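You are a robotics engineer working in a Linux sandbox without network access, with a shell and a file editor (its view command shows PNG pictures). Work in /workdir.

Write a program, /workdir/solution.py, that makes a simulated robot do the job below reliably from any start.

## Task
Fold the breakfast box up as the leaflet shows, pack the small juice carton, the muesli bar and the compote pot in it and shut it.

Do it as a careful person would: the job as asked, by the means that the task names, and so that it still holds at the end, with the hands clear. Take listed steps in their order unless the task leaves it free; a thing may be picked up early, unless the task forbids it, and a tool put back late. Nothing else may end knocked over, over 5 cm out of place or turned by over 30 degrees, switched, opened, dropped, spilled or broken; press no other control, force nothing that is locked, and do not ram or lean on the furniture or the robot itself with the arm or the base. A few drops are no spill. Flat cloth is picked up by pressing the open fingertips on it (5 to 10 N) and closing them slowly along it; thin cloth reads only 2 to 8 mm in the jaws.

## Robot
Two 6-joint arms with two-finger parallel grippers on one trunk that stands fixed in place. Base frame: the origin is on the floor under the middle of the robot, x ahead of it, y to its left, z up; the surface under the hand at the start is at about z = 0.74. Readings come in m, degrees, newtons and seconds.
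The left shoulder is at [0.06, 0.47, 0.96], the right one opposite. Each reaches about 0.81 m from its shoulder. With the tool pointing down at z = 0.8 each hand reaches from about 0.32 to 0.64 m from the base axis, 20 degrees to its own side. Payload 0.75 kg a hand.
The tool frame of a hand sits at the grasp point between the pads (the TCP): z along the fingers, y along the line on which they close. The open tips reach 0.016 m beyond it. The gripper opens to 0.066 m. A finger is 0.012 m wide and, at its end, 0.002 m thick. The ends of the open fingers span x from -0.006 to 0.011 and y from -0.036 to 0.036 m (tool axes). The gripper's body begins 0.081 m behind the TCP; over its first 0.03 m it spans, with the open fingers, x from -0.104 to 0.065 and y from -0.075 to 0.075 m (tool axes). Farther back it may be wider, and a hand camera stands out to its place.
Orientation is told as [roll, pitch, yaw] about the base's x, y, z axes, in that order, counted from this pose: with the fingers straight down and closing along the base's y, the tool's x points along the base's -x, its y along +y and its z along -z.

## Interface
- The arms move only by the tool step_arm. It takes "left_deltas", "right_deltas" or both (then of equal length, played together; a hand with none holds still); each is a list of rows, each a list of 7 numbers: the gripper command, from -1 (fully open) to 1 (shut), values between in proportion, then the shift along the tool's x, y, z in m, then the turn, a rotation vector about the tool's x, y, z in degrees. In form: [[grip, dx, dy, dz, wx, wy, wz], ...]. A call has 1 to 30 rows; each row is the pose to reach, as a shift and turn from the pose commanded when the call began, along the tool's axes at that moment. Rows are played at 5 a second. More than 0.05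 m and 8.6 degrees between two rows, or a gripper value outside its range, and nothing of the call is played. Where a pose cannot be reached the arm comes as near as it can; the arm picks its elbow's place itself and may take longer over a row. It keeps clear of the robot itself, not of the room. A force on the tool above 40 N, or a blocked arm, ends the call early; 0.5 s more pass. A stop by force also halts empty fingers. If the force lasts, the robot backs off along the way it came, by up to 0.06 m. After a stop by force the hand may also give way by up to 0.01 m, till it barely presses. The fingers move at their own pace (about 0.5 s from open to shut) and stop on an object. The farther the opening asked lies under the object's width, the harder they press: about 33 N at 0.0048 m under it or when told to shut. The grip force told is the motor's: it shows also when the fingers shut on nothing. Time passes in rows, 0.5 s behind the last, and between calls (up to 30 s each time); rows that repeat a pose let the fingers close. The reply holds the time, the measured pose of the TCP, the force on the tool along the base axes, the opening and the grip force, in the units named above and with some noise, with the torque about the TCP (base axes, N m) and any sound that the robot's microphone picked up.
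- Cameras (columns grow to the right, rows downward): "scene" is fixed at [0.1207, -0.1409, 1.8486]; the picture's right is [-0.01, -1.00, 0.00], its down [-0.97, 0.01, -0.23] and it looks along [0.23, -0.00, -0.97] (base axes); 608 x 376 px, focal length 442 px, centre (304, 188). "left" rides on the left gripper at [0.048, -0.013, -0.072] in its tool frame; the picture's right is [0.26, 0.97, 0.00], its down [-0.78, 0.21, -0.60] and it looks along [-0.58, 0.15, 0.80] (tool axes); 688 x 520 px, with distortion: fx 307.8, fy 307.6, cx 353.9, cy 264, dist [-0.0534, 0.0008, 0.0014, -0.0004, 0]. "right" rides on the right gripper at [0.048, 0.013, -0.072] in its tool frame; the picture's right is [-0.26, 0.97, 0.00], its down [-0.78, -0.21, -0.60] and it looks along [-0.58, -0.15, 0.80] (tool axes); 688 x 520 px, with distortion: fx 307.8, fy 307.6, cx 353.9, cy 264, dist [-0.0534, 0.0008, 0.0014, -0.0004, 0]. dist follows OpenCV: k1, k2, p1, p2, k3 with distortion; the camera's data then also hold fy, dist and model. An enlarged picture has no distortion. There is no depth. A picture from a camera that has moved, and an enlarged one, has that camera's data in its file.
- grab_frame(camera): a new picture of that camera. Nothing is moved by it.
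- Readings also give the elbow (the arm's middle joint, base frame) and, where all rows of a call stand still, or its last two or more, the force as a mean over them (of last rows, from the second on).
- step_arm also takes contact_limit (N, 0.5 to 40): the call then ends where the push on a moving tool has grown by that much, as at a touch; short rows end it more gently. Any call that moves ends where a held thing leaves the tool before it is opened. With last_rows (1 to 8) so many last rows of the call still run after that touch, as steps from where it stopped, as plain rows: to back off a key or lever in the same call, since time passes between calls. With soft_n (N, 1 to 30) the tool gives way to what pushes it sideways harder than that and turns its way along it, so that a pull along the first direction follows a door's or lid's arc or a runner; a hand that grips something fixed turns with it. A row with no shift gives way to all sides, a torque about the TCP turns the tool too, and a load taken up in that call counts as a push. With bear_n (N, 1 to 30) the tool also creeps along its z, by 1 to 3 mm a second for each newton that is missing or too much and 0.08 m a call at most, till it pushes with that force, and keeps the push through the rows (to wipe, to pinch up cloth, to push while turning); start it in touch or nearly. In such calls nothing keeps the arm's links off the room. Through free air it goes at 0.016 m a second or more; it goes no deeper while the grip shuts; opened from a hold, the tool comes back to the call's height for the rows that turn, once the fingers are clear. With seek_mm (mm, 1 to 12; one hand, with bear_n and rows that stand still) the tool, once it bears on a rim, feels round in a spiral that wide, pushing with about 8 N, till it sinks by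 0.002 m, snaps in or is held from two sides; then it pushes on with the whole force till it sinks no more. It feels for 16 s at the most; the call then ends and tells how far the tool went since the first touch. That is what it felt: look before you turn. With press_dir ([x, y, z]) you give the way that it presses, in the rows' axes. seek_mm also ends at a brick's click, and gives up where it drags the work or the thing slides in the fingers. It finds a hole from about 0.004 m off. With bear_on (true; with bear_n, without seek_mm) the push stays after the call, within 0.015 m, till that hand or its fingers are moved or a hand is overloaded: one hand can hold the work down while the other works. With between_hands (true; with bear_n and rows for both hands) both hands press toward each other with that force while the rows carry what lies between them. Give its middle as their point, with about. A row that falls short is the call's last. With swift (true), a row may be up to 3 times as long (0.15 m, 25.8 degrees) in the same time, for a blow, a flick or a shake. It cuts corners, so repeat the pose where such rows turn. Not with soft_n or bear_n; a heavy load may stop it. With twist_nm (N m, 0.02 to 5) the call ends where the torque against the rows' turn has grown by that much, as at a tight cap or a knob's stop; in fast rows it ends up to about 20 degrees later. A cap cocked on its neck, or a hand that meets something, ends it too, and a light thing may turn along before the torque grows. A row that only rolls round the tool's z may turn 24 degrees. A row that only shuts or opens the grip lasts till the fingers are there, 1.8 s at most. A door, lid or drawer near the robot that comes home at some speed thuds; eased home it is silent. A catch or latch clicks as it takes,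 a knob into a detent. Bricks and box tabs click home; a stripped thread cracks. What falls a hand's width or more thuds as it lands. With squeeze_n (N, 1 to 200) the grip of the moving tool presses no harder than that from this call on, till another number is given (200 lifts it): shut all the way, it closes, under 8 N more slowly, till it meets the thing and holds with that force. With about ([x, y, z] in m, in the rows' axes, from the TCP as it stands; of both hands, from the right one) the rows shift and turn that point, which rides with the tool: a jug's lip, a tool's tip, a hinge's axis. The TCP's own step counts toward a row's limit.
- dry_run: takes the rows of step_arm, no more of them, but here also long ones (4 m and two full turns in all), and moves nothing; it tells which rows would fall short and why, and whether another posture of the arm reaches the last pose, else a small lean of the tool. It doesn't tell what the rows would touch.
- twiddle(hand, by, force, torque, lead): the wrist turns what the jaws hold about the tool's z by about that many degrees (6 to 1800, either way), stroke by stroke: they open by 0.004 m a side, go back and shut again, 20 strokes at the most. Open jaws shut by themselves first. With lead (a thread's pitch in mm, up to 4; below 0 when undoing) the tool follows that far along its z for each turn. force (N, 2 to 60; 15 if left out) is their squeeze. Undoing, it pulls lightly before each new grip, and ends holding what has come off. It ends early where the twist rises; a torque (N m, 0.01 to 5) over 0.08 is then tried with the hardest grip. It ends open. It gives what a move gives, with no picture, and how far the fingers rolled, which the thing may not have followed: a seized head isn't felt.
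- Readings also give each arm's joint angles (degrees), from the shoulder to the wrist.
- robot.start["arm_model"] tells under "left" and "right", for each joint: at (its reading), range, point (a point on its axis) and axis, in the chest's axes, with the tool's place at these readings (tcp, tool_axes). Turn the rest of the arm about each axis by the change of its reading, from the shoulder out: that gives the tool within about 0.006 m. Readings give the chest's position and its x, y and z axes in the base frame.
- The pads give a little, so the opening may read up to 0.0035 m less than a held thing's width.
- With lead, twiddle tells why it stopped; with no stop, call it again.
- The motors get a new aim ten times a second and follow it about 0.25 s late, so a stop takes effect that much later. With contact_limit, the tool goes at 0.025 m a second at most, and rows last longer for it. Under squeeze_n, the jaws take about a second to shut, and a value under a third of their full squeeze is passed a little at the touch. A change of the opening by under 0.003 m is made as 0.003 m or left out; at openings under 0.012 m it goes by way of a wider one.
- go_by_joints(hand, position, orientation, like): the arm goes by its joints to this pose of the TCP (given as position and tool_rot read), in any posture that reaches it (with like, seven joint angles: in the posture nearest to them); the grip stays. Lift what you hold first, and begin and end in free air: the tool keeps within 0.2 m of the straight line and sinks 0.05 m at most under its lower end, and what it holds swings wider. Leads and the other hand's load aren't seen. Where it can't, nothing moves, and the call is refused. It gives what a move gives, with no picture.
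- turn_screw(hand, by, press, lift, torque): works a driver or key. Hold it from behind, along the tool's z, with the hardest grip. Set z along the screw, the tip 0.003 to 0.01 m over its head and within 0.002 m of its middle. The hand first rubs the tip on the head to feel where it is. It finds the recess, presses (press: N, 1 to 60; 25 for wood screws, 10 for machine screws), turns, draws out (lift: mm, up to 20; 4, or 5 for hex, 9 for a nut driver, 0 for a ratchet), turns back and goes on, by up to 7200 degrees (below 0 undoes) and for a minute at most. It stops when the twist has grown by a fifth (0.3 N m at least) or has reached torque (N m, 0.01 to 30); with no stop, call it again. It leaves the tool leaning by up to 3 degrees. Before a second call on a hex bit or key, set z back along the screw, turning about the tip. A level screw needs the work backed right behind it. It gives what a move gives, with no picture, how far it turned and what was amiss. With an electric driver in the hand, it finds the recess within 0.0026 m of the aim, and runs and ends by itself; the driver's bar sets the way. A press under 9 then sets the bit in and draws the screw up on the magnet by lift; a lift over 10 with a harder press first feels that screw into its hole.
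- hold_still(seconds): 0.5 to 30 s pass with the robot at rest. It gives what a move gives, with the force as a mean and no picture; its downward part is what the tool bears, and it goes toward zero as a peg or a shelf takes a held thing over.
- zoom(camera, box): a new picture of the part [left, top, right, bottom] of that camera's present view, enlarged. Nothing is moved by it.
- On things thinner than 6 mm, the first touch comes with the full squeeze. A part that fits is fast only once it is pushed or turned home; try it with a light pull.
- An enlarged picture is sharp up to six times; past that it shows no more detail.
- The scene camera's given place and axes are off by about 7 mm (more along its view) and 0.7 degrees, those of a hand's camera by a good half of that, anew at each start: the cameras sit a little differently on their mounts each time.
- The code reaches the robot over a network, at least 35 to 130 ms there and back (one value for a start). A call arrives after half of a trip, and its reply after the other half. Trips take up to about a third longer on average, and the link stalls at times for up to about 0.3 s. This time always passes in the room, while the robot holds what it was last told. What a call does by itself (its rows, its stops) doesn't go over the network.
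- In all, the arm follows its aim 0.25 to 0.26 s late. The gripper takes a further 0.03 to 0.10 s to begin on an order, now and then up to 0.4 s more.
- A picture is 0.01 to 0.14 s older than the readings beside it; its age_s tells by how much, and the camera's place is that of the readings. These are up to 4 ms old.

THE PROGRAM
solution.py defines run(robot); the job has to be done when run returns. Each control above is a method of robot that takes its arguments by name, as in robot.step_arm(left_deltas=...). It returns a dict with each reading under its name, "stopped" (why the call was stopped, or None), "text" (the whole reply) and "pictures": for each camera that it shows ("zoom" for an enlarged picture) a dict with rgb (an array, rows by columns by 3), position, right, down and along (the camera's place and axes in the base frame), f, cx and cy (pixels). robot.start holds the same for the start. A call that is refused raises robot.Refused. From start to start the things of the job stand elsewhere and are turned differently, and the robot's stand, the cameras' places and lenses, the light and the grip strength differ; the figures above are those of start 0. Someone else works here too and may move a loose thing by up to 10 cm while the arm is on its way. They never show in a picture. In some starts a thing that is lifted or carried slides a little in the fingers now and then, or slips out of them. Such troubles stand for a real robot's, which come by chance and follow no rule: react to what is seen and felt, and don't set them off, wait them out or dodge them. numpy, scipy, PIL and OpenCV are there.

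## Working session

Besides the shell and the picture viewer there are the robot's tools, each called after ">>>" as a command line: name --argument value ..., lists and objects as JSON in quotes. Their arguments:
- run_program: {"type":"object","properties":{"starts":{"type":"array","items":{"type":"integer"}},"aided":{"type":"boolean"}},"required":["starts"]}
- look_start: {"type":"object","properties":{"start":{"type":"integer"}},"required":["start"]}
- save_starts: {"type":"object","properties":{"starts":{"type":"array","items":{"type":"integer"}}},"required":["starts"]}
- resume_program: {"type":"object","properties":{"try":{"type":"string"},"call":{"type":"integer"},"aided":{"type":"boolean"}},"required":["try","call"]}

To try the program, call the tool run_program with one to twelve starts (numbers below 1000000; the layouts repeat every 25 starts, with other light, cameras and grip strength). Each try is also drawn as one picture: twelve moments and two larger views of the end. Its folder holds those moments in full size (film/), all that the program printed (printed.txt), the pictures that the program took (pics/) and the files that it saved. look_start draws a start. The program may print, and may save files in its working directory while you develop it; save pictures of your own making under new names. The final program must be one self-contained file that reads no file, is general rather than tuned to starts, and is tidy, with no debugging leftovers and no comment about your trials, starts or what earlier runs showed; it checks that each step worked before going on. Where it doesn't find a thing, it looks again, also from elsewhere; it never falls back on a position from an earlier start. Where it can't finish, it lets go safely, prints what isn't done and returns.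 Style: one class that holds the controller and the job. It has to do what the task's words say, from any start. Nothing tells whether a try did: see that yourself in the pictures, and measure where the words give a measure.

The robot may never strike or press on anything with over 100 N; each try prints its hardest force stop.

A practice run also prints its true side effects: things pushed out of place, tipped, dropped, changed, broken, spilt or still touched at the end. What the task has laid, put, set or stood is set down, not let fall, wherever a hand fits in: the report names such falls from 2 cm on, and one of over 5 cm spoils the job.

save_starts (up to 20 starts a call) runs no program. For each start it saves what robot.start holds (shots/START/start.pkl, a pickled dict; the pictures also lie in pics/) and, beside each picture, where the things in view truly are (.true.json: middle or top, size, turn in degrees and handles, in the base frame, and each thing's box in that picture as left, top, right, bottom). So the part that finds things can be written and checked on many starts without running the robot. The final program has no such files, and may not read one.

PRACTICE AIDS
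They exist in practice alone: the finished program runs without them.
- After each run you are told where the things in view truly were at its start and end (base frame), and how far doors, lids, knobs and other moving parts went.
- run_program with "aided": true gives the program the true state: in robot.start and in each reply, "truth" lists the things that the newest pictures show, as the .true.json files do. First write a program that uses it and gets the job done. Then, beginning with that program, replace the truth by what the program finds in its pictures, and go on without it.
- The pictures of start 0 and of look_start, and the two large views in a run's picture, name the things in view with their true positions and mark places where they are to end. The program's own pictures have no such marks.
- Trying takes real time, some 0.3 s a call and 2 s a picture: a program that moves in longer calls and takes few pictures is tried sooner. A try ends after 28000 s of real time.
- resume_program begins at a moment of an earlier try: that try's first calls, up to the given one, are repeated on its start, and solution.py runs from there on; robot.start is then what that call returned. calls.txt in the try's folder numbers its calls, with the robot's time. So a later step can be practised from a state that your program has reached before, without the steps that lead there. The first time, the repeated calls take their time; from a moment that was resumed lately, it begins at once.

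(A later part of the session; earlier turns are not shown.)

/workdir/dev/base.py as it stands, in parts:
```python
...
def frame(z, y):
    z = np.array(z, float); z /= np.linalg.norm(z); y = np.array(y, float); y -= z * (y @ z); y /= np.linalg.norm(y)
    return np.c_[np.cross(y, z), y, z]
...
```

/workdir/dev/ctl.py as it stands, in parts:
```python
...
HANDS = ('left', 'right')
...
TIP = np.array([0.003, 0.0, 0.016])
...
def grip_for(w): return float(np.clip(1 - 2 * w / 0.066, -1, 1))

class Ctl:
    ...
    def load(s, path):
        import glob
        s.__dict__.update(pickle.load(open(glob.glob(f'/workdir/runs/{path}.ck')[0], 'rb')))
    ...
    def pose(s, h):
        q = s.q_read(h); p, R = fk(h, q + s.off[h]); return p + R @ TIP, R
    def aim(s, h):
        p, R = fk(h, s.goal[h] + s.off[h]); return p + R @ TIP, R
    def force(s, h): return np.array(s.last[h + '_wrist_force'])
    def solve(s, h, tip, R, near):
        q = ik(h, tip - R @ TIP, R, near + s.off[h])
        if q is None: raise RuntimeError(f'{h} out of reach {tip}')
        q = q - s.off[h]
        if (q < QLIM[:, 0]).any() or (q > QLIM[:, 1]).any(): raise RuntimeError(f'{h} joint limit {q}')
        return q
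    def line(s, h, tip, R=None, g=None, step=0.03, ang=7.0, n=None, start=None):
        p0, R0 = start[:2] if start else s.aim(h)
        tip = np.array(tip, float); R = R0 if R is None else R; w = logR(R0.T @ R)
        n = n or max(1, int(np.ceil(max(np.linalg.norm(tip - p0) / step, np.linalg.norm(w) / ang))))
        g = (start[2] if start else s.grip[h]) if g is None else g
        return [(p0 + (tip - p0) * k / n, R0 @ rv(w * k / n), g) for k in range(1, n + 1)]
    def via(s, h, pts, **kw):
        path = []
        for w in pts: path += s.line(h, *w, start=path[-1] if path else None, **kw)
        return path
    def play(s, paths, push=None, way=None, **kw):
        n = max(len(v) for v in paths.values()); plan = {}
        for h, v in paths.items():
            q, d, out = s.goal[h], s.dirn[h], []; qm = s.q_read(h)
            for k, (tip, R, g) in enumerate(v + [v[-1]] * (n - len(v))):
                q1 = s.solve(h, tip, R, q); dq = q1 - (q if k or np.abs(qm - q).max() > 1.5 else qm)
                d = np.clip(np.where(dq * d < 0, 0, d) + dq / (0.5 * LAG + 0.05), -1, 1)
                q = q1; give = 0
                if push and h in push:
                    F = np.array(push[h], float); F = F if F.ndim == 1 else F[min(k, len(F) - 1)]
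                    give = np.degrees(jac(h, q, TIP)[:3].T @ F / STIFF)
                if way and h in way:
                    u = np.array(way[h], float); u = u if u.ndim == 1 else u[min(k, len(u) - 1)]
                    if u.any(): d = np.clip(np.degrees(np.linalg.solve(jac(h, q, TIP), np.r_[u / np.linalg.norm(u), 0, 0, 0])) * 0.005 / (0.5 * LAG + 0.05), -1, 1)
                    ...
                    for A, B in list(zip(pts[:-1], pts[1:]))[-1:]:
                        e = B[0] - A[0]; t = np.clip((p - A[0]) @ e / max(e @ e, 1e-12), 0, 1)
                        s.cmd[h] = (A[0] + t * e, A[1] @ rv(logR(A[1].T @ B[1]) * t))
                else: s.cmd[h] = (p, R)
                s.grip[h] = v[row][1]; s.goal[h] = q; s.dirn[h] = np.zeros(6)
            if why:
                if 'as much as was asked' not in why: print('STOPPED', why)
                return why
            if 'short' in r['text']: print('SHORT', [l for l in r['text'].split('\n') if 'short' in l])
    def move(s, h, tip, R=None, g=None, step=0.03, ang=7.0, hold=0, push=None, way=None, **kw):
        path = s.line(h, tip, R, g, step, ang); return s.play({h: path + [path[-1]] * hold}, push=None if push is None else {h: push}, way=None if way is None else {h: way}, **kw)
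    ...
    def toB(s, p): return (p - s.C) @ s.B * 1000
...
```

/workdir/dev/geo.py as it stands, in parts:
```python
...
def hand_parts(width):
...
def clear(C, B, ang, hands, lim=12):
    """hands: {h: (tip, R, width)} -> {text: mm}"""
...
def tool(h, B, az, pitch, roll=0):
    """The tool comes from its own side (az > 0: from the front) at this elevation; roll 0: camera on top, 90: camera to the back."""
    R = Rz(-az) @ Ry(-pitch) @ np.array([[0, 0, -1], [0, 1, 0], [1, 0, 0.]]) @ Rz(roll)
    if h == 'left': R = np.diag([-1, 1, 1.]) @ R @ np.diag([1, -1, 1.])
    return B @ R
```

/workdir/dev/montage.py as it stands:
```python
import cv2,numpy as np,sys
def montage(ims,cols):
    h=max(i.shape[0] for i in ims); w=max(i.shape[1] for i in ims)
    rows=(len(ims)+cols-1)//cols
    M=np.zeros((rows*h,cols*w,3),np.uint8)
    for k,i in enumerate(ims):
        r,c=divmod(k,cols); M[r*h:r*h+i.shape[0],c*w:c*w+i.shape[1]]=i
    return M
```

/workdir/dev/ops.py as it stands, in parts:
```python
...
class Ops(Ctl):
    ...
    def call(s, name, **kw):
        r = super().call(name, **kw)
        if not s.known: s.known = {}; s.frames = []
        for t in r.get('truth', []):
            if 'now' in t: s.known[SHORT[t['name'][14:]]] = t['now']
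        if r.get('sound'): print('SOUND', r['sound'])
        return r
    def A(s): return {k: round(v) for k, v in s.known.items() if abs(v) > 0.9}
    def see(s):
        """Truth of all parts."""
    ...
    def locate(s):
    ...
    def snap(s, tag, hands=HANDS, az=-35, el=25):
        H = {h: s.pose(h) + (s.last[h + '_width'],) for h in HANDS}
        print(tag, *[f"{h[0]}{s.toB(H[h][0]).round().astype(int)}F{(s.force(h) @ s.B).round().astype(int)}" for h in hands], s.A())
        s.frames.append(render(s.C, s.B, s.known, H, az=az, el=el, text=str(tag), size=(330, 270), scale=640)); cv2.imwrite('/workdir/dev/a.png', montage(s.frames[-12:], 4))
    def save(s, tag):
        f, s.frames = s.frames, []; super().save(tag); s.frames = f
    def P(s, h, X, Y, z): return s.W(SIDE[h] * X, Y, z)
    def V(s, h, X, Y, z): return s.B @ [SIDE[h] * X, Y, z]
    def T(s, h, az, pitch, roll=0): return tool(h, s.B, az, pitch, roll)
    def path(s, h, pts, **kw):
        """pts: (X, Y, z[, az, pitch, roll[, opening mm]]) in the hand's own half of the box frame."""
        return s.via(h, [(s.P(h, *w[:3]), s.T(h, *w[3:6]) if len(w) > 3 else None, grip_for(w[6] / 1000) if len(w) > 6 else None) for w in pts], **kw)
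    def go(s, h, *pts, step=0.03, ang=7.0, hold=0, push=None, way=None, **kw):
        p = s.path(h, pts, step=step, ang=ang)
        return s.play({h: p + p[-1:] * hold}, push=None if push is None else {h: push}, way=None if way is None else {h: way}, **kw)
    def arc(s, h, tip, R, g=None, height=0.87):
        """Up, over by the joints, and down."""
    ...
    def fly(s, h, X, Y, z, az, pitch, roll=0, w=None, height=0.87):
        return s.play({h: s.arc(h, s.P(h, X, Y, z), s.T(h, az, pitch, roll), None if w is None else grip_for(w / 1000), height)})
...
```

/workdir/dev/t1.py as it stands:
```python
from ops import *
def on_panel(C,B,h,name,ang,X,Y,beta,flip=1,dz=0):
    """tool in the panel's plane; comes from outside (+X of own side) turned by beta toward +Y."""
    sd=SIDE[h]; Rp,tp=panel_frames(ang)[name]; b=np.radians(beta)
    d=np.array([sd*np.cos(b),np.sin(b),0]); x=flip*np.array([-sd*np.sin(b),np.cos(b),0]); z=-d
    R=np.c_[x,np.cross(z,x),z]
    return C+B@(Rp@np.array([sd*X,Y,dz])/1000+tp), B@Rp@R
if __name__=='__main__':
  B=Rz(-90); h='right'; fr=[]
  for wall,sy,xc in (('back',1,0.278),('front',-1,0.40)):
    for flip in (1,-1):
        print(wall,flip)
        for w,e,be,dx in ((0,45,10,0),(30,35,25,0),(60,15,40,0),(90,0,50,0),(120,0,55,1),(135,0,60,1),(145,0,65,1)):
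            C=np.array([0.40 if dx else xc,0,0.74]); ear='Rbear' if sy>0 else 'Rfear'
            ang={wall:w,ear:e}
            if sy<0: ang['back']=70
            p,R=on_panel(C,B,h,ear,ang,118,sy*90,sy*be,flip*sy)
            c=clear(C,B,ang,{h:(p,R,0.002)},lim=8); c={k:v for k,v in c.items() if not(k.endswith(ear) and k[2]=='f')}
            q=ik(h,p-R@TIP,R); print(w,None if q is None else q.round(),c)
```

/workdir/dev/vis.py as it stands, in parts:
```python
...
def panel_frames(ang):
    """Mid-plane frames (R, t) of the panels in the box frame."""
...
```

```bash
cd /workdir; cat >> dev/ops.py <<'EOF'
    def on_panel(s, h, name, ang, X, Y, beta, flip=1, dz=0):
        """Tool in the panel's plane, coming from the own side's +X turned by beta toward +Y."""
        sd = SIDE[h]; Rp, tp = panel_frames(ang)[name]; b = np.radians(beta)
        d = np.array([sd * np.cos(b), np.sin(b), 0]); x = flip * np.array([-sd * np.sin(b), np.cos(b), 0])
        return s.C + s.B @ (Rp @ np.array([sd * X, Y, dz]) / 1000 + tp), s.B @ Rp @ np.c_[x, np.cross(-d, x), -d]
    def pry(s, h, edge, n, L=0.055, turn=24, top=32, F=13):
        ax = np.cross(n, Z); Rv = min([frame(-Z, k * n) for k in (1, -1)], key=lambda R: abs(ik(h, edge + [0, 0, 0.02], R)[5]))
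        R0 = rv(-2 * ax) @ Rv; mid = edge - n * 0.029; e = n @ Rv
        s.play({h: s.arc(h, mid + Z * 0.015, R0, -1, height=0.80)})
        s.move(h, mid + Z * 0.006); s.move(h, mid + Z * 0.0025, push=-F * Z, way=-Z); f0 = s.force(h)[2]
        s.move(h, mid + Z * 0.0025, g=grip_for(0.05), hold=2, push=-F * Z, way=-Z, squeeze_n=200); w = s.last[h + '_width']; gf = s.last[h + '_grasp_force']
        p, R = s.pose(h); Bt = p - R @ e * (w / 2 + 0.001); path = []
        for th in np.arange(4, top + 1, 4):
            Q = rv(th * ax); tip = Bt + Q @ (p - Bt)
            try: s.solve(h, tip, Q @ R0, s.goal[h])
            except RuntimeError: break
            path.append((tip, Q @ R0, grip_for(0.05)))
        s.play({h: path}, push={h: -F * Z}); a = s.A(); w1 = s.last[h + '_width']; g1 = s.last[h + '_grasp_force']
        s.move(h, s.aim(h)[0], g=-1, hold=1); s.move(h, s.pose(h)[0] + n * 0.004 + Z * 0.03)
        print('pry', f0, w, gf, 'to', len(path) * 4, w1, g1, a, '->', s.A())
EOF
cat > solution.py <<'EOF'
import sys; sys.path.insert(0,'/workdir/dev')
from ops import *
def run(robot):
    s=Ops(robot); s.load('022*/A'); h='right'
    s.fly(h,129,82,40,0,90,-90,66); s.locate(); s.call('grab_frame',camera=h)
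    s.pry(h,s.P(h,158.3,82,0),s.V(h,1,0,0)); s.locate(); s.save('P')
    def at(w,e,be,X=120,Y=92,dz=0): return s.on_panel(h,'Rbear',{'back':w,'Rbear':e},X,Y,be,1,dz)
    p,R=at(0,45,10); N=s.V(h,-0.707,0,0.707); g=grip_for(0.024)
    s.play({h:s.arc(h,s.P(h,168,85,4)+N*0.012,R,g,height=0.79)}); s.snap('a',[h])
    s.move(h,s.P(h,128,88,4)+N*0.012,R,step=0.012); s.snap('b',[h])
    p,R=at(0,45,30,dz=6); s.move(h,p,R); p,R=at(0,45,30); s.move(h,p,R,g=1,hold=2); s.call('grab_frame',camera=h); s.snap('c',[h])
    for w,e in ((15,42),(30,36),(45,30),(60,24),(75,19),(90,15),(105,11),(120,8)):
        s.move(h,*at(w,e,30),step=0.01,ang=5); s.see(); t=s.truth['breakfast box']; s.snap(w,[h]); print('   box',s.toB(np.array(t['centre'])).round(),t['yaw'],t['tilt'],s.last[h+'_torque'],s.last[h+'_width'])
    s.save('B')
EOF
```

```text
(no output)
```

>>> resume_program --try "022_start14" --call 67 --aided true

```text
start 14: the program ran to its end; ended at 160 s after 82 calls; force stops 2, the hardest at 71 N; side effects: takeaway right back ear is still touched; picture: runs/028_start14/film.png
truly, at the start (base frame, m): breakfast box middle [0.292, 0.058, 0.741], turned -88.0 degrees; small juice carton middle [0.486, -0.257, 0.756], turned 114.0 degrees; breakfast box inside top [0.296, 0.058, 0.742], turned -88.0 degrees; muesli bar middle [0.459, 0.269, 0.749], turned 77.0 degrees; compote pot middle [0.666, -0.156, 0.757], turned 39.0 degrees; breakfast box right outer wall middle [0.297, -0.077, 0.741], turned to 0.0 degrees (shut 90.0, open 0.0); breakfast box right wall top middle [0.298, -0.108, 0.741], turned to 0.0 degrees (shut 90.0, open 0.0); breakfast box left outer wall middle [0.288, 0.193, 0.741], turned to 0.0 degrees (shut 90.0, open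 0.0); breakfast box right inner wall middle [0.299, -0.139, 0.741], turned to 0.0 degrees (shut 90.0, open 0.0); breakfast box right front ear middle [0.211, -0.074, 0.741], turned to -0.0 degrees (shut 90.0, open 0.0); breakfast box left back ear middle [0.374, 0.19, 0.741], turned to 0.0 degrees (shut 90.0, open 0.0); breakfast box left wall top middle [0.287, 0.224, 0.741], turned to 0.0 degrees (shut 90.0, open 0.0); breakfast box left inner wall middle [0.286, 0.255, 0.741], turned to 0.0 degrees (shut 90.0, open 0.0); breakfast box right back ear middle [0.383, -0.069, 0.741], turned to 0.0 degrees (shut 90.0, open 0.0); breakfast box left front ear middle [0.202, 0.184, 0.741], turned to -0.0 degrees (shut 90.0, open 0.0); breakfast box back wall middle [0.38, 0.061, 0.741], turned to -0.0 degrees (shut 90.0, open 0.0)
truly, at the end (base frame, m): breakfast box middle [0.332, 0.048, 0.76], turned -102.0 degrees; breakfast box inside top [0.336, 0.047, 0.761], turned -102.0 degrees; muesli bar middle [0.332, 0.45, 0.749], turned 180.0 degrees; compote pot middle [0.442, -0.453, 0.757], turned 19.0 degrees; breakfast box right back ear middle [0.358, -0.091, 0.786], turned to 3.0 degrees (shut 90.0, open 0.0); breakfast box right wall top middle [0.297, -0.114, 0.75], turned to 0.1 degrees (shut 90.0, open 0.0); breakfast box front wall middle [0.247, 0.067, 0.75], turned to 2.6 degrees (shut 90.0, open 0.0); breakfast box right outer wall middle [0.304, -0.084, 0.752], turned to 1.0 degrees (shut 90.0, open 0.0); breakfast box right inner wall middle [0.291, -0.144, 0.749], turned to 0.0 degrees (shut 90.0, open 0.0); breakfast box back wall middle [0.386, 0.035, 0.796], turned to 88.0 degrees (shut 90.0, open 0.0); breakfast box right lid wing middle [0.353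, -0.086, 0.876], turned to 0.6 degrees (shut 90.0, open 0.0); breakfast box lid middle [0.378, 0.031, 0.882], turned to -1.3 degrees (shut 90.0, open 0.0); breakfast box left outer wall middle [0.36, 0.18, 0.768], turned to 0.2 degrees (shut 90.0, open 0.0); breakfast box left front ear middle [0.275, 0.193, 0.758], turned to 0.2 degrees (shut 90.0, open 0.0); breakfast box left back ear middle [0.413, 0.161, 0.802], turned to 0.2 degrees (shut 90.0, open 0.0); breakfast box right front ear middle [0.222, -0.06, 0.743], turned to 3.1 degrees (shut 90.0, open 0.0)
truly, parts that move: breakfast box right outer wall turns from 90 (shut) to 0 (open) degrees: 0 at the start, 0 to 1 on the way, 1 at the end; breakfast box right wall top turns from 90 (shut) to 0 (open) degrees: 0 at the start, 0 to 0.1 on the way, 0.1 at the end; breakfast box left outer wall turns from 90 (shut) to 0 (open) degrees: 0 at the start, 0 to 0.2 on the way, 0.2 at the end; breakfast box right inner wall turns from 90 (shut) to 0 (open) degrees: 0 at the start, 0 to 0 on the way, 0 at the end; breakfast box right front ear turns from 90 (shut) to 0 (open) degrees: -0 at the start, -0 to 3.1 on the way, 3.1 at the end; breakfast box left back ear turns from 90 (shut) to 0 (open) degrees: 0 at the start, 0 to 0.2 on the way, 0.2 at the end; breakfast box left wall top turns from 90 (shut) to 0 (open) degrees: 0 at the start, 0 to 0 on the way, 0 at the end; breakfast box left inner wall turns from 90 (shut) to 0 (open) degrees: 0 at the start, 0 to 0 on the way, 0 at the end
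box [  0.2933   0.0137 -87.8402] tilt 0 {}
pry 23.5 0.0549 15.6 to 32 0.0528 8.7 {'Rbear': 32} -> {'Rbear': 10}
box [  0.296    0.0152 -87.8453] tilt 0 {'Rbear': 10}
CHECKPOINT P call 88
a r[161  86  12]F[  7 -10   9] {'Rbear': 10}
b r[123  91  12]F[ 7 -7  6] {'Rbear': 11}
c r[109  92  20]F[-2  0  9] {'Rbear': 27}
15 r[110  86  28]F[-6  9  0] {'back': 10, 'Rbear': 32}
   box [-31.   4.   1.] -91.0 0 [0.28, 0.59, 0.35] 0.0024
30 r[112  81  31]F[-5  8 -3] {'back': 24, 'Rbear': 26}
   box [-30.   5.   1.] -91.0 0 [0.27, 0.53, 0.28] 0.0024
45 r[114  76  36]F[-4  7 -2] {'back': 41, 'Rbear': 24}
   box [-26.   5.   1.] -89.0 0 [0.37, 0.41, 0.26] 0.0015
60 r[115  69  38]F[-5  7 -4] {'back': 57, 'Rbear': 22}
   box [-25.   6.   1.] -89.0 0 [-0.03, 0.07, -0.11] 0.001
75 r[118  62  37]F[-3  5  0] {'back': 73, 'Rbear': 18}
   box [-23.   6.   1.] -88.0 0 [-0.12, 0.07, -0.04] 0.0008
90 r[120  57  39]F[ 3 -3 24] {'back': 85, 'lid': -4, 'front': 2, 'Rbear': 11}
   box [-27.  18.   3.] -94.0 2 [-4.3, 1.0, -0.92] 0.0008
STOPPED stopped in row 3 (right hand): the force on the tool passed its limit at 57 N (the readings are from after the stop); the commanded pose is now the measured one
105 r[121  53  43]F[ 3 -4  2] {'back': 86, 'lid': -2, 'front': 3, 'Rbear': 6, 'Rfear': 1}
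   box [-30.  26.   8.] -99.0 4 [0.15, 0.12, 0.0] 0.0008
STOPPED stopped in row 4 (right hand): the force on the tool passed its limit at 71 N (the readings are from after the stop); the commanded pose is now the measured one
120 r[122  54  52]F[ 3 -6  4] {'back': 88, 'lid': -1, 'front': 3, 'Rbear': 3, 'Rout': 1, 'Rfear': 3}
   box [-31.  37.  20.] -102.0 8 [0.32, 0.05, -0.07] 0.0008
CHECKPOINT B call 149
```

```bash
cd /workdir; cp dev/a.png dev/b.png; ls runs/028_start14/film; python3 - <<'EOF'
import cv2,glob,sys
sys.path.insert(0,'dev')
from montage import montage
fs=sorted(glob.glob('runs/028_start14/film/*'))
print(cv2.imread(fs[0]).shape)
cv2.imwrite('dev/a.png',montage([cv2.resize(cv2.imread(f),(640,480)) for f in fs[-4:]],2))
EOF
```

```text
00_110s.png
01_115s.png
02_125s.png
03_136s.png
04_143s.png
05_145s.png
06_148s.png
07_150s.png
08_153s.png
09_157s.png
10_160s.png
11_160s.png
(400, 640, 3)
```

View /workdir/dev/a.png

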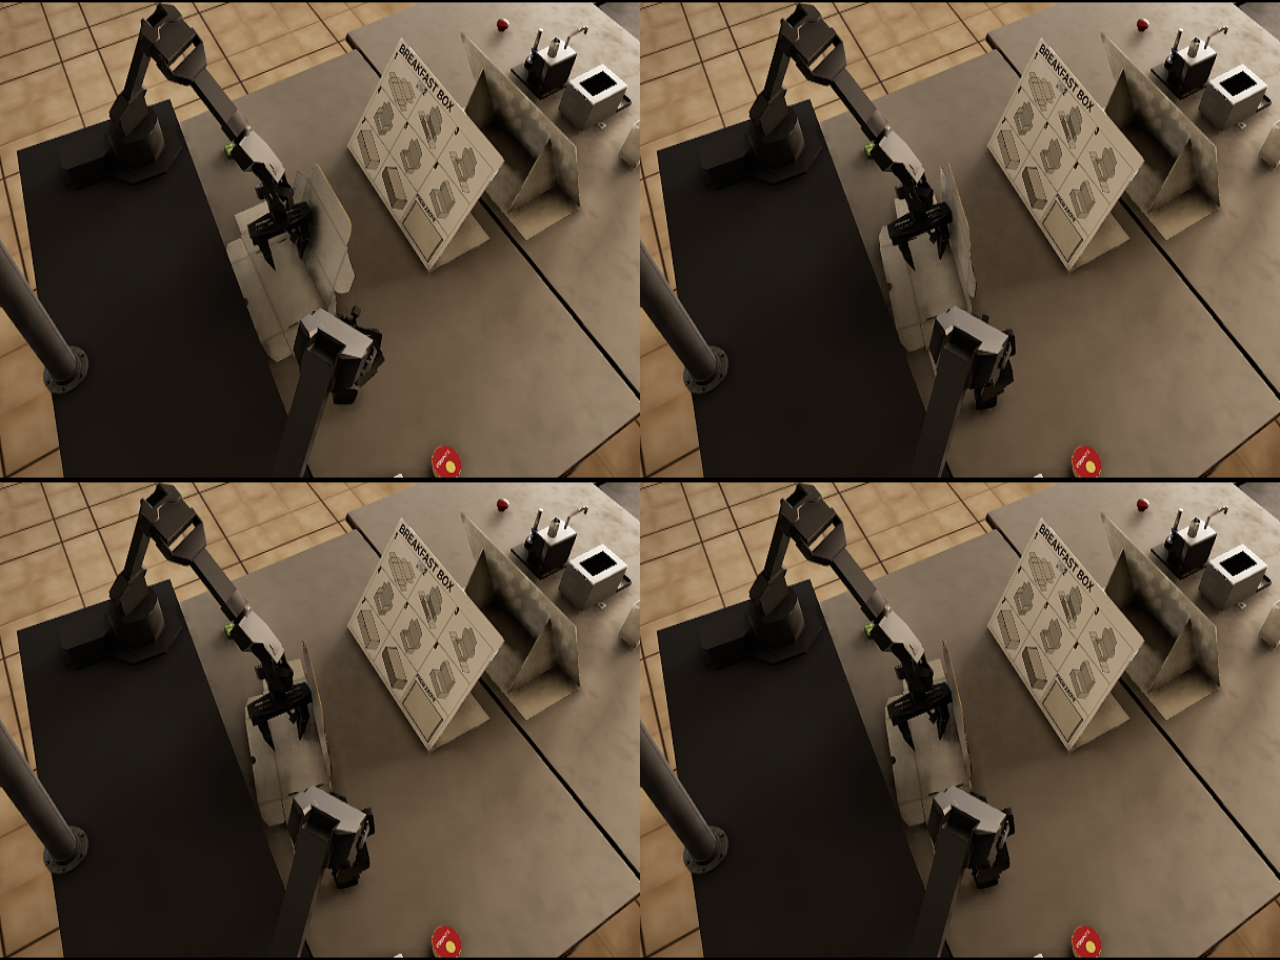

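```bash
cd /workdir
python3 - <<'EOF'
import re
p='dev/ctl.py'; t=open(p).read()
t=t.replace("""                q1 = s.solve(h, tip, R, q); dq""","""                s.guard(h, tip, R, g); q1 = s.solve(h, tip, R, q); dq""")
t=t.replace("""    def line(s, h, tip""","""    def guard(s, h, tip, R, g):
        from geo import hand_parts
        for n, V in hand_parts((1 - g) * 0.033).items():
            P = (V - TIP) @ R.T + tip
            if n not in ('f+', 'f-') and P[:, 2].min() < 0.744: raise RuntimeError(f'{h} {n} hits table {P[:, 2].min():.3f} at {s.toB(tip).round()}')
            if ((P[:, 0] < 0.18) & (P[:, 2] < 0.85)).any(): raise RuntimeError(f'{h} {n} hits plate at {s.toB(tip).round()}')
    def line(s, h, tip""",1)
open(p,'w').write(t)
EOF
cat > dev/t2.py <<'EOF'
from ops import *
import itertools
def pt(C,B,h,name,ang,X,Y,dz=0):
    Rp,tp=panel_frames(ang)[name]; return C+B@(Rp@np.array([SIDE[h]*X,Y,dz])/1000+tp)
def search(C,B,h,ang,tip,w,azs,ps,rolls,touch,other=None,n=4,lim=25):
    out=[]
    for az,p,r in itertools.product(azs,ps,rolls):
        R=tool(h,B,az,p,r); H={h:(tip,R,w)}; H.update(other or {})
        c=clear(C,B,ang,H,lim); c={k:v for k,v in c.items() if k[0]==h[0] or k=='hands'}
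        c={k:(v if k[2:5] not in('f+|','f-|') else (v+12 if k[5:] not in touch else 99)) for k,v in c.items()}
        k=min(c,key=c.get) if c else ''; out.append((min(c.get(k,lim),lim),az,p,r,k))
    out.sort(key=lambda o:-o[0]); return out[:n]
if __name__=='__main__':
  from t1 import on_panel
  B=Rz(-90); C=np.array([0.378,0,0.74])
  for wall,sy in (('back',1),('front',-1)):
    ear='Rbear' if sy>0 else 'Rfear'
    for w,e in ((0,40),(30,34),(60,22),(90,14),(110,8),(130,2)):
        ang={'back':90,wall:w,ear:e}; Cc=C if (w>80 or sy<0) else np.array([0.278,0,0.74])
        p,R=on_panel(Cc,B,'right',ear,ang,130,sy*98,sy*32,-sy)
        c=clear(Cc,B,ang,{'right':(p,R,0.002)},lim=12); c={k:v for k,v in c.items() if not(k.endswith(ear) and k[2]=='f')}
        print(wall,w,ik('right',p-R@TIP,R).round(),c)
    for w in (172,150,130,110,92):
        ang={'back':90,wall:w}; tip=pt(C,B,'left',wall,ang,88,sy*102,-4)
        for roll in (0,180): print(wall,w,search(C,B,'left',ang,tip,0,[-sy*a for a in (0,10,20,30)],(25,35,45,55,65),(roll,),(wall,'Lbear','Lfear'),n=3))
EOF
cd dev; time python3 t2.py
```

```text
back 0 [ 26.  53.  84.  58.  75. -23.] {'r.rail|table': 3}
back 30 [ 29.  37. 107.  69.  51. -55.] {}
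back 60 [  31.   31.  123.   99.   43. -111.] {}
back 90 [  27.   37.  116.  111.   44. -150.] {}
back 110 [ 28.  38. 122. 127.  49. 176.] {'right LIM [ 28.  38. 122. 127.  49. 176.]': -1000}
back 130 [ 30.  41. 125. 139.  56. 146.] {'r.rail|table': 7, 'r.rail|Rin': 5, 'r.cam|table': 7, 'r.cam|Rin': 11}
back 172 [(19, 0, 65, 0, 'l.f+|floor'), (19, -10, 65, 0, 'l.f+|floor'), (19, -20, 65, 0, 'l.f+|floor')]
back 172 [(19, 0, 65, 180, 'l.f+|floor'), (19, -10, 65, 180, 'l.f+|floor'), (19, -20, 65, 180, 'l.f+|floor')]
back 150 [(22, -10, 65, 0, 'l.f+|lid'), (22, -20, 55, 0, 'l.f+|lid'), (22, -30, 55, 0, 'l.f+|lid')]
back 150 [(22, -10, 65, 180, 'l.f-|lid'), (22, -20, 45, 180, 'l.f-|lid'), (22, -20, 55, 180, 'l.f-|lid')]
back 130 [(20, -30, 45, 0, 'l.f+|lid'), (19, -30, 55, 0, 'l.f+|lid'), (18, -30, 65, 0, 'l.f+|lid')]
back 130 [(20, -30, 35, 180, 'l.f-|lid'), (19, -30, 45, 180, 'l.f-|lid'), (18, -20, 45, 180, 'l.rail|Lwing')]
back 110 [(13, -30, 35, 0, 'l.d405|table'), (13, -30, 45, 0, 'l.f+b|Lwing'), (7, -20, 45, 0, 'l.f+b|Lwing')]
back 110 [(15, -30, 35, 180, 'l.f-b|Lwing'), (13, -30, 25, 180, 'l.f-b|Lbear'), (12, -30, 45, 180, 'l.f-b|Lwing')]
back 92 [(2, -30, 35, 0, 'l.f+b|Lwing'), (-1, 0, 35, 0, 'l.f+b|Lwing'), (-1, 0, 45, 0, 'l.f+b|Lwing')]
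back 92 [(2, -30, 25, 180, 'l.f-b|Lwing'), (-1, 0, 25, 180, 'l.f-b|Lwing'), (-1, 0, 35, 180, 'l.f-b|Lwing')]
front 0 [  64.   34.  143. -167.   55.   65.] {'r.rail|table': 3, 'r.d405|plate': 0, 'r.mount|plate': 0, 'r.body|plate': 0}
front 30 [ 47.  25. 139. 144.  33. 116.] {'r.d405|plate': 7}
front 60 [ 35.  28. 130. 106.  43. 170.] {}
front 90 [  28.   36.  119.   87.   55. -150.] {}
front 110 [  25.   41.  112.   82.   63. -128.] {}
front 130 [  23.   47.  106.   79.   70. -106.] {'r.rail|table': 7, 'r.rail|Rin': 5, 'r.cam|table': 7, 'r.cam|Rin': 11, 'r.d405|Rwing': 10}
front 172 [(19, 30, 65, 0, 'l.f+|floor'), (18, 20, 55, 0, 'l.f+|floor'), (11, 20, 65, 0, 'l.rail|Lwing')]
front 172 [(18, 30, 65, 180, 'l.rail|Lwing'), (17, 20, 45, 180, 'l.f+|floor'), (17, 30, 45, 180, 'l.f+|floor')]
front 150 [(25, 20, 55, 0, 'l.f+|front'), (25, 30, 65, 0, 'l.f+|front'), (21, 30, 45, 0, 'l.d405|table')]
front 150 [(25, 20, 45, 180, 'l.f+|front'), (25, 20, 55, 180, 'l.f+|front'), (25, 30, 45, 180, 'l.f+|front')]
front 130 [(25, 10, 65, 0, 'l.f+|front'), (25, 20, 65, 0, 'l.f+|front'), (25, 30, 45, 0, 'l.f+|front')]
front 130 [(25, 10, 55, 180, 'l.f+|front'), (25, 10, 65, 180, 'l.f+|front'), (25, 20, 55, 180, 'l.f+|front')]
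front 110 [(25, 0, 65, 0, 'l.f+|front'), (25, 10, 65, 0, 'l.f+|front'), (25, 20, 65, 0, 'l.f+|front')]
front 110 [(25, 0, 55, 180, 'l.f+|front'), (25, 0, 65, 180, 'l.f+|front'), (25, 10, 55, 180, 'l.f+|front')]
front 92 [(25, 10, 65, 0, 'l.f-b|Lfear'), (25, 20, 65, 0, 'l.f+|front'), (25, 30, 65, 0, 'l.f+|front')]
front 92 [(25, 0, 65, 180, 'l.f+|front'), (25, 10, 65, 180, 'l.f+|front'), (25, 20, 65, 180, 'l.f+|front')]
real	0m7.904s
user	0m7.624s
sys	0m0.300s
```

```bash
cd /workdir/dev; cat > t3.py <<'EOF'
from t2 import *
from t1 import on_panel
for wall,sy in (('back',1),('front',-1)):
  for X,Y,be,yaw in ((132,95,42,-90),(136,96,44,-80)):
    print(wall,X,Y,be,yaw); ear='Rbear' if sy>0 else 'Rfear'
    for w,e in ((0,55),(30,40),(60,24),(90,12),(110,6),(128,0)):
        ang={'back':90,wall:w,ear:e}; Cc,B=(np.array([0.39,0,0.74]),Rz(yaw)) if (w>80 or sy<0) else (np.array([0.278,0,0.74]),Rz(-90))
        p,R=on_panel(Cc,B,'right',ear,ang,X,sy*Y,sy*be,sy)
        c=clear(Cc,B,ang,{'right':(p,R,0.002)},lim=12); c={k:v for k,v in c.items() if not(k.endswith(ear) and k[2]=='f')}
        print('  ',w,ik('right',p-R@TIP,R).round(),c)
EOF
python3 t3.py; python3 -c "
import pickle
d=pickle.load(open('/workdir/shots/0/start.pkl','rb'))
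print([j['range'] for j in d['arm_model']['right']['joints']] if 'joints' in d['arm_model']['right'] else d['arm_model']['right'])"
```

```text
back 132 95 42 -90
   0 [ 29.  56.  71.  45.  86. 179.] {'right LIM [ 29.  56.  71.  45.  86. 179.]': -1000}
   30 [ 31.  38. 101.  53.  56. 143.] {}
   60 [ 33.  30. 119.  79.  38.  90.] {'r.cam|Rwing': 11}
   90 [ 27.  36. 110.  91.  35.  49.] {'r.cam|Rwing': 9}
   110 [ 30.  35. 118. 121.  35.   3.] {'r.cam|Rwing': 8, 'r.d405|table': 10}
   128 [ 32.  37. 123. 142.  42. -32.] {'r.cam|Rwing': 8, 'r.d405|table': 6}
back 136 96 44 -80
   0 [ 29.  57.  68.  44.  89. 179.] {'right LIM [ 29.  57.  68.  44.  89. 179.]': -1000}
   30 [ 30.  38.  99.  51.  59. 145.] {}
   60 [ 33.  29. 119.  74.  39.  94.] {'r.cam|Rwing': 12}
   90 [25. 41. 97. 71. 43. 62.] {'r.cam|Rwing': 9}
   110 [ 26.  38. 108.  96.  37.  19.] {'r.cam|Rwing': 8}
   128 [ 28.  39. 115. 120.  40. -20.] {'r.cam|Rwing': 8, 'r.d405|table': 11}
front 132 95 42 -90
   0 [  70.   30.  136. -134.   42. -146.] {'r.cam|plate': 0, 'r.body|plate': 0}
   30 [ 51.  22. 135. 164.  20. -81.] {}
   60 [ 38.  26. 128. 102.  30.  -3.] {}
   90 [ 30.  33. 118.  80.  46.  41.] {}
   110 [ 27.  39. 109.  72.  57.  64.] {'r.d405|table': 10}
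   128 [ 25.  45. 102.  68.  66.  84.] {'r.d405|table': 6}
front 136 96 44 -80
   0 [  60.   29.  140. -158.   44. -140.] {}
   30 [ 42.  23. 133. 133.  22. -66.] {}
   60 [ 32.  28. 121.  80.  36.   6.] {}
   90 [ 27.  36. 107.  63.  54.  48.] {}
   110 [25. 44. 96. 57. 66. 70.] {}
   128 [24. 50. 86. 55. 77. 90.] {'r.d405|table': 11}
{'at': [5.34, -11.28, 0.0, 113.44, 0.03, 78.65, 5.19], 'range': [[-175.0, 175.0], [-104.0, 70.0], [0.0, 0.0], [2.0, 178.0], [-175.0, 175.0], [-105.0, 126.0], [-175.0, 175.0]], 'point': [[0.06, -0.47, -0.048], [0.06, -0.47, 0.0], [0.06, -0.47, 0.0], [0.0597, -0.47, 0.3059], [0.2544, -0.4518, 0.2637], [0.3517, -0.4427, 0.2427], [0.3502, -0.4428, 0.1379]], 'axis': [[0.0, 0.0, 1.0], [-0.093, 0.9957, 0.0], [0.0, 0.0, 0.0], [-0.093, 0.9957, 0.0], [0.9733, 0.091, -0.2106], [-0.0929, 0.9957, 0.0005], [-0.0142, -0.0008, -0.9999]], 'slides': [False, False, False, False, False, False, False], 'tcp': [0.349, -0.4429, 0.0429], 'tool_axes': [[-0.9999, -0.0016, 0.0134], [-0.0016, 1.0, -0.0008], [-0.0134, -0.0008, -0.9999]]}
```

```bash
cd /workdir; cat >> dev/ops.py <<'EOF'
    def pt(s, h, name, ang, X, Y, dz=0):
        Rp, tp = panel_frames(ang)[name]; return s.C + s.B @ (Rp @ np.array([SIDE[h] * X, Y, dz]) / 1000 + tp)
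    def low(s, R, w=0.0):
        """How far the fingertips' lowest corner lies under the TIP."""
        return 0.0057 * abs(R[2, 0]) + (w / 2 + 0.002) * abs(R[2, 1])
    def hold(s, h, X, Y, az=30, pitch=60, roll=0, force=15):
        R = s.T(h, az, pitch, roll); p = s.P(h, X, Y, 2.5) + Z * s.low(R)
        s.play({h: s.arc(h, p + Z * 0.03, R, 1, height=0.83)}); s.move(h, p + Z * 0.006, step=0.015); s.move(h, p, push=-force * Z, way=-Z)
    def state(s, tag, hands=HANDS):
        s.see(); t = s.truth['breakfast box']; s.snap(tag, hands)
        print('     box off', s.toB(np.array(t['centre'])).round().tolist(), round(t['yaw'] - np.degrees(np.arctan2(s.B[1, 0], s.B[0, 0]))), t['tilt'])
    def wall(s, wall, to, yaw):
        h, g = 'right', 'left'; sy = 1 if wall == 'back' else -1; ear = 'Rbear' if sy > 0 else 'Rfear'
        def at(w, e, be, dz=0): return s.on_panel(h, ear, {wall: w, ear: e}, 132, sy * 93, sy * be, sy, dz)
        s.hold(g, 0, 0)
        p, R = at(0, 42, 8); N = s.V(h, -0.67, 0, 0.74)
        s.play({h: s.arc(h, s.P(h, 168, sy * 90, 5) + N * 0.012, R, grip_for(0.024), height=0.79)})
        s.play({h: s.via(h, [(s.P(h, 148, sy * 90, 5) + N * 0.012,), (p + N * 0.012,)], step=0.01)}); s.move(h, p, g=1, hold=3, squeeze_n=10); s.state('pinched')
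        s.play({h: s.via(h, [at(*k) for k in ((15, 40, 16), (30, 35, 25), (45, 28, 33), (60, 22, 40), (80, 14, 43))], step=0.01, ang=5)}); s.state('80')
        s.move(h, s.aim(h)[0], g=1, hold=1, squeeze_n=200)
        s.move(g, s.pose(g)[0] + Z * 0.01); s.go(g, (60, 0, 70), (200, 0, 110)); s.state('free')
        s.C, s.B = np.r_[to, 0.74], Rz(yaw); s.move(h, *at(80, 14, 43), step=0.015); s.state('moved')
        s.play({h: s.via(h, [at(*k) for k in ((95, 9, 43), (110, 4, 43), (127, 0, 43))], step=0.01, ang=5)}); s.state('127'); s.save(wall + '127')
        def by(w, X, az, pitch, dz=-1):
            R = s.T(g, -sy * az, pitch); n = s.pt(g, wall, {wall: w}, X, sy * 103, -1000) - s.pt(g, wall, {wall: w}, X, sy * 103)
            return s.pt(g, wall, {wall: w}, X, sy * 103, dz) + n * (0.0057 * abs(n @ R[:, 0]) + 0.002 * abs(n @ R[:, 1])), R
        p, R = by(127, 88, 25, 55, -25)
        s.play({g: s.via(g, [(p + s.V(g, 0.1, 0, 0.01), R), (p, R)])}); s.move(g, *by(127, 88, 25, 55, 1), step=0.008); s.state('landed')
        p, R = s.aim(h); s.move(h, p, g=grip_for(0.014), hold=1); s.move(h, p + s.V(h, 0.06, 0, 0.012)); s.move(h, p + s.V(h, 0.1, 0, 0.06)); s.state('released')
        s.play({g: s.via(g, [by(w, 88, 25, 55) for w in (135, 145, 155, 165, 172)], step=0.008)}); s.move(g, s.aim(g)[0], push=-14 * Z, way=-Z); s.state('172')
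        s.play({g: s.via(g, [by(w, 88, 25, pitch) for w, pitch in ((165, 55), (150, 55), (130, 48), (110, 40), (95, 36))], step=0.008)})
        s.move(g, s.aim(g)[0] + s.V(g, 0.03, sy * 0.02, 0)); s.move(g, s.aim(g)[0] + s.V(g, 0.08, 0, 0.03)); s.state('done')
EOF
cat > solution.py <<'EOF'
import sys; sys.path.insert(0,'/workdir/dev')
from ops import *
def run(robot):
    s=Ops(robot); s.load('022*/A'); h='right'
    s.fly(h,129,82,40,0,90,-90,66); s.locate(); s.call('grab_frame',camera=h)
    s.pry(h,s.P(h,158.3,82,0),s.V(h,1,0,0),top=44); s.locate()
    s.wall('back',(0.39,-0.02),-90); s.locate(); s.save('B')
EOF
cat > dev/last.sh <<'EOF'
cat $(ls -d /workdir/runs/* | sort | tail -1)/printed.txt
EOF
```

```text
(no output)
```

>>> resume_program --try "022_start14" --call 67 --aided true

```text
start 14: the program crashed; ended at 153 s after 43 calls; force stops 0; side effects: takeaway left front ear is still touched; takeaway right back ear is still touched; picture: runs/029_start14/film.png
truly, at the start (base frame, m): breakfast box middle [0.292, 0.058, 0.741], turned -88.0 degrees; small juice carton middle [0.486, -0.257, 0.756], turned 114.0 degrees; breakfast box inside top [0.296, 0.058, 0.742], turned -88.0 degrees; muesli bar middle [0.459, 0.269, 0.749], turned 77.0 degrees; compote pot middle [0.666, -0.156, 0.757], turned 39.0 degrees; breakfast box right outer wall middle [0.297, -0.077, 0.741], turned to 0.0 degrees (shut 90.0, open 0.0); breakfast box right wall top middle [0.298, -0.108, 0.741], turned to 0.0 degrees (shut 90.0, open 0.0); breakfast box left outer wall middle [0.288, 0.193, 0.741], turned to 0.0 degrees (shut 90.0, open 0.0); breakfast box right inner wall middle [0.299, -0.139, 0.741], turned to 0.0 degrees (shut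 90.0, open 0.0); breakfast box right front ear middle [0.211, -0.074, 0.741], turned to -0.0 degrees (shut 90.0, open 0.0); breakfast box left back ear middle [0.374, 0.19, 0.741], turned to 0.0 degrees (shut 90.0, open 0.0); breakfast box left wall top middle [0.287, 0.224, 0.741], turned to 0.0 degrees (shut 90.0, open 0.0); breakfast box left inner wall middle [0.286, 0.255, 0.741], turned to 0.0 degrees (shut 90.0, open 0.0); breakfast box right back ear middle [0.383, -0.069, 0.741], turned to 0.0 degrees (shut 90.0, open 0.0); breakfast box left front ear middle [0.202, 0.184, 0.741], turned to -0.0 degrees (shut 90.0, open 0.0); breakfast box back wall middle [0.38, 0.061, 0.741], turned to -0.0 degrees (shut 90.0, open 0.0)
truly, at the end (base frame, m): breakfast box middle [0.235, -0.025, 0.741], turned -63.0 degrees; breakfast box inside top [0.238, -0.023, 0.742], turned -63.0 degrees; muesli bar middle [0.332, 0.45, 0.749], turned 180.0 degrees; compote pot middle [0.442, -0.453, 0.757], turned 19.0 degrees; breakfast box right back ear middle [0.357, -0.1, 0.769], turned to 43.1 degrees (shut 90.0, open 0.0); breakfast box left lid wing middle [0.327, 0.156, 0.793], turned to 0.1 degrees (shut 90.0, open 0.0); breakfast box lid middle [0.379, 0.048, 0.792], turned to -0.1 degrees (shut 90.0, open 0.0); breakfast box right outer wall middle [0.296, -0.145, 0.741], turned to 0.0 degrees (shut 90.0, open 0.0); breakfast box right wall top middle [0.31, -0.173, 0.741], turned to -0.0 degrees (shut 90.0, open 0.0); breakfast box right inner wall middle [0.324, -0.201, 0.741], turned to -0.0 degrees (shut 90.0, open 0.0); breakfast box back wall middle [0.31, 0.014, 0.754], turned to 26.5 degrees (shut 90.0, open 0.0); breakfast box left back ear middle [0.25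, 0.128, 0.753], turned to 0.4 degrees (shut 90.0, open 0.0); breakfast box right lid wing middle [0.435, -0.057, 0.793], turned to 0.3 degrees (shut 90.0, open 0.0); breakfast box tuck flap middle [0.446, 0.082, 0.83], turned to 0.0 degrees (shut 90.0, open 0.0); breakfast box right front ear middle [0.217, -0.179, 0.741], turned to 0.1 degrees (shut 90.0, open 0.0); breakfast box left outer wall middle [0.174, 0.096, 0.741], turned to 0.3 degrees (shut 90.0, open 0.0)
truly, parts that move: breakfast box right outer wall turns from 90 (shut) to 0 (open) degrees: 0 at the start, 0 to 0 on the way, 0 at the end; breakfast box right wall top turns from 90 (shut) to 0 (open) degrees: 0 at the start, 0 to 0 on the way, -0 at the end; breakfast box left outer wall turns from 90 (shut) to 0 (open) degrees: 0 at the start, 0 to 0.5 on the way, 0.3 at the end; breakfast box right inner wall turns from 90 (shut) to 0 (open) degrees: 0 at the start, 0 to 0 on the way, -0 at the end; breakfast box right front ear turns from 90 (shut) to 0 (open) degrees: -0 at the start, -0 to 0.1 on the way, 0.1 at the end; breakfast box left back ear turns from 90 (shut) to 0 (open) degrees: 0 at the start, 0 to 0.4 on the way, 0.4 at the end; breakfast box left wall top turns from 90 (shut) to 0 (open) degrees: 0 at the start, 0 to 0 on the way, 0 at the end; breakfast box left inner wall turns from 90 (shut) to 0 (open) degrees: 0 at the start, 0 to 0 on the way, 0 at the end
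box [  0.2933   0.0137 -87.8402] tilt 0 {}
pry 24.4 0.0554 16.3 to 40 0.0525 6.9 {'Rbear': 39} -> {'Rbear': 14}
box [  0.296    0.0133 -88.1909] tilt 0 {'Rbear': 14}
SHORT ['left hand out of reach, approached as far as the arm can: row 5 (row 5: the arm would meet the other arm; short by 0.001 m and 8.0 degrees)']
SHORT ['left hand out of reach, approached as far as the arm can: row 1 (row 1: the arm would meet the other arm; short by 0.001 m and 8.0 degrees)']
pinched l[-71  34  54]F[ 0 -1  4] r[126  93  20]F[0 1 4] {'Rbear': 24}
     box off [-18.0, 1.0, 1.0] 0 0
80 l[-71  34  54]F[0 0 3] r[129  63  43]F[-4  8 -1] {'back': 26, 'Rbear': 43}
     box off [36.0, -62.0, 1.0] 25 0
Traceback (most recent call last):
  File "solution.py", line 7, in run
    s.wall('back',(0.39,-0.02),-90); s.locate(); s.save('B')
    ~~~~~~^^^^^^^^^^^^^^^^^^^^^^^^^
  File "/workdir/dev/ops.py", line 154, in wall
    s.move(g, s.pose(g)[0] + Z * 0.01); s.go(g, (60, 0, 70), (200, 0, 110)); s.state('free')
    ~~~~~~^^^^^^^^^^^^^^^^^^^^^^^^^^^^
  File "/workdir/dev/ctl.py", line 119, in move
    path = s.line(h, tip, R, g, step, ang); return s.play({h: path + [path[-1]] * hold}, push=None if push is None else {h: push}, way=None if way is None else {h: way}, **kw)
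                                                   ~~~~~~^^^^^^^^^^^^^^^^^^^^^^^^^^^^^^^^^^^^^^^^^^^^^^^^^^^^^^^^^^^^^^^^^^^^^^^^^^^^^^^^^^^^^^^^^^^^^^^^^^^^^^^^^^^^^^^^^^^^^^
  File "/workdir/dev/ctl.py", line 72, in play
    s.guard(h, tip, R, g); q1 = s.solve(h, tip, R, q); dq = q1 - (q if k or np.abs(qm - q).max() > 1.5 else qm)
                                ~~~~~~~^^^^^^^^^^^^^^
  File "/workdir/dev/ctl.py", line 49, in solve
    if (q < QLIM[:, 0]).any() or (q > QLIM[:, 1]).any(): raise RuntimeError(f'{h} joint limit {q}')
                                                         ^^^^^^^^^^^^^^^^^^^^^^^^^^^^^^^^^^^^^^^^^^
RuntimeError: left joint limit [  61.1318   28.4999  113.4859   -8.591     7.7168 -176.8478]
```

```bash
cd /workdir; python3 - <<'EOF'
p='dev/ctl.py'; t=open(p).read()
t=t.replace("""print('SHORT', [l for l in r['text'].split('\\n') if 'short' in l])""","""raise RuntimeError(str([l for l in r['text'].split('\\n') if 'short' in l]))""")
open(p,'w').write(t)
p='dev/ops.py'; t=open(p).read()
t=t.replace("""        s.hold(g, 0, 0)
""","")
t=t.replace("""grip_for(0.024), height=0.79)})
""","""grip_for(0.024), height=0.79)})
        s.hold(g, 0, 0, 0, 60, 0) if sy > 0 else s.hold(g, 0, -5, 10, 62, 90)
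""")
open(p,'w').write(t)
EOF
```

```text
(no output)
```

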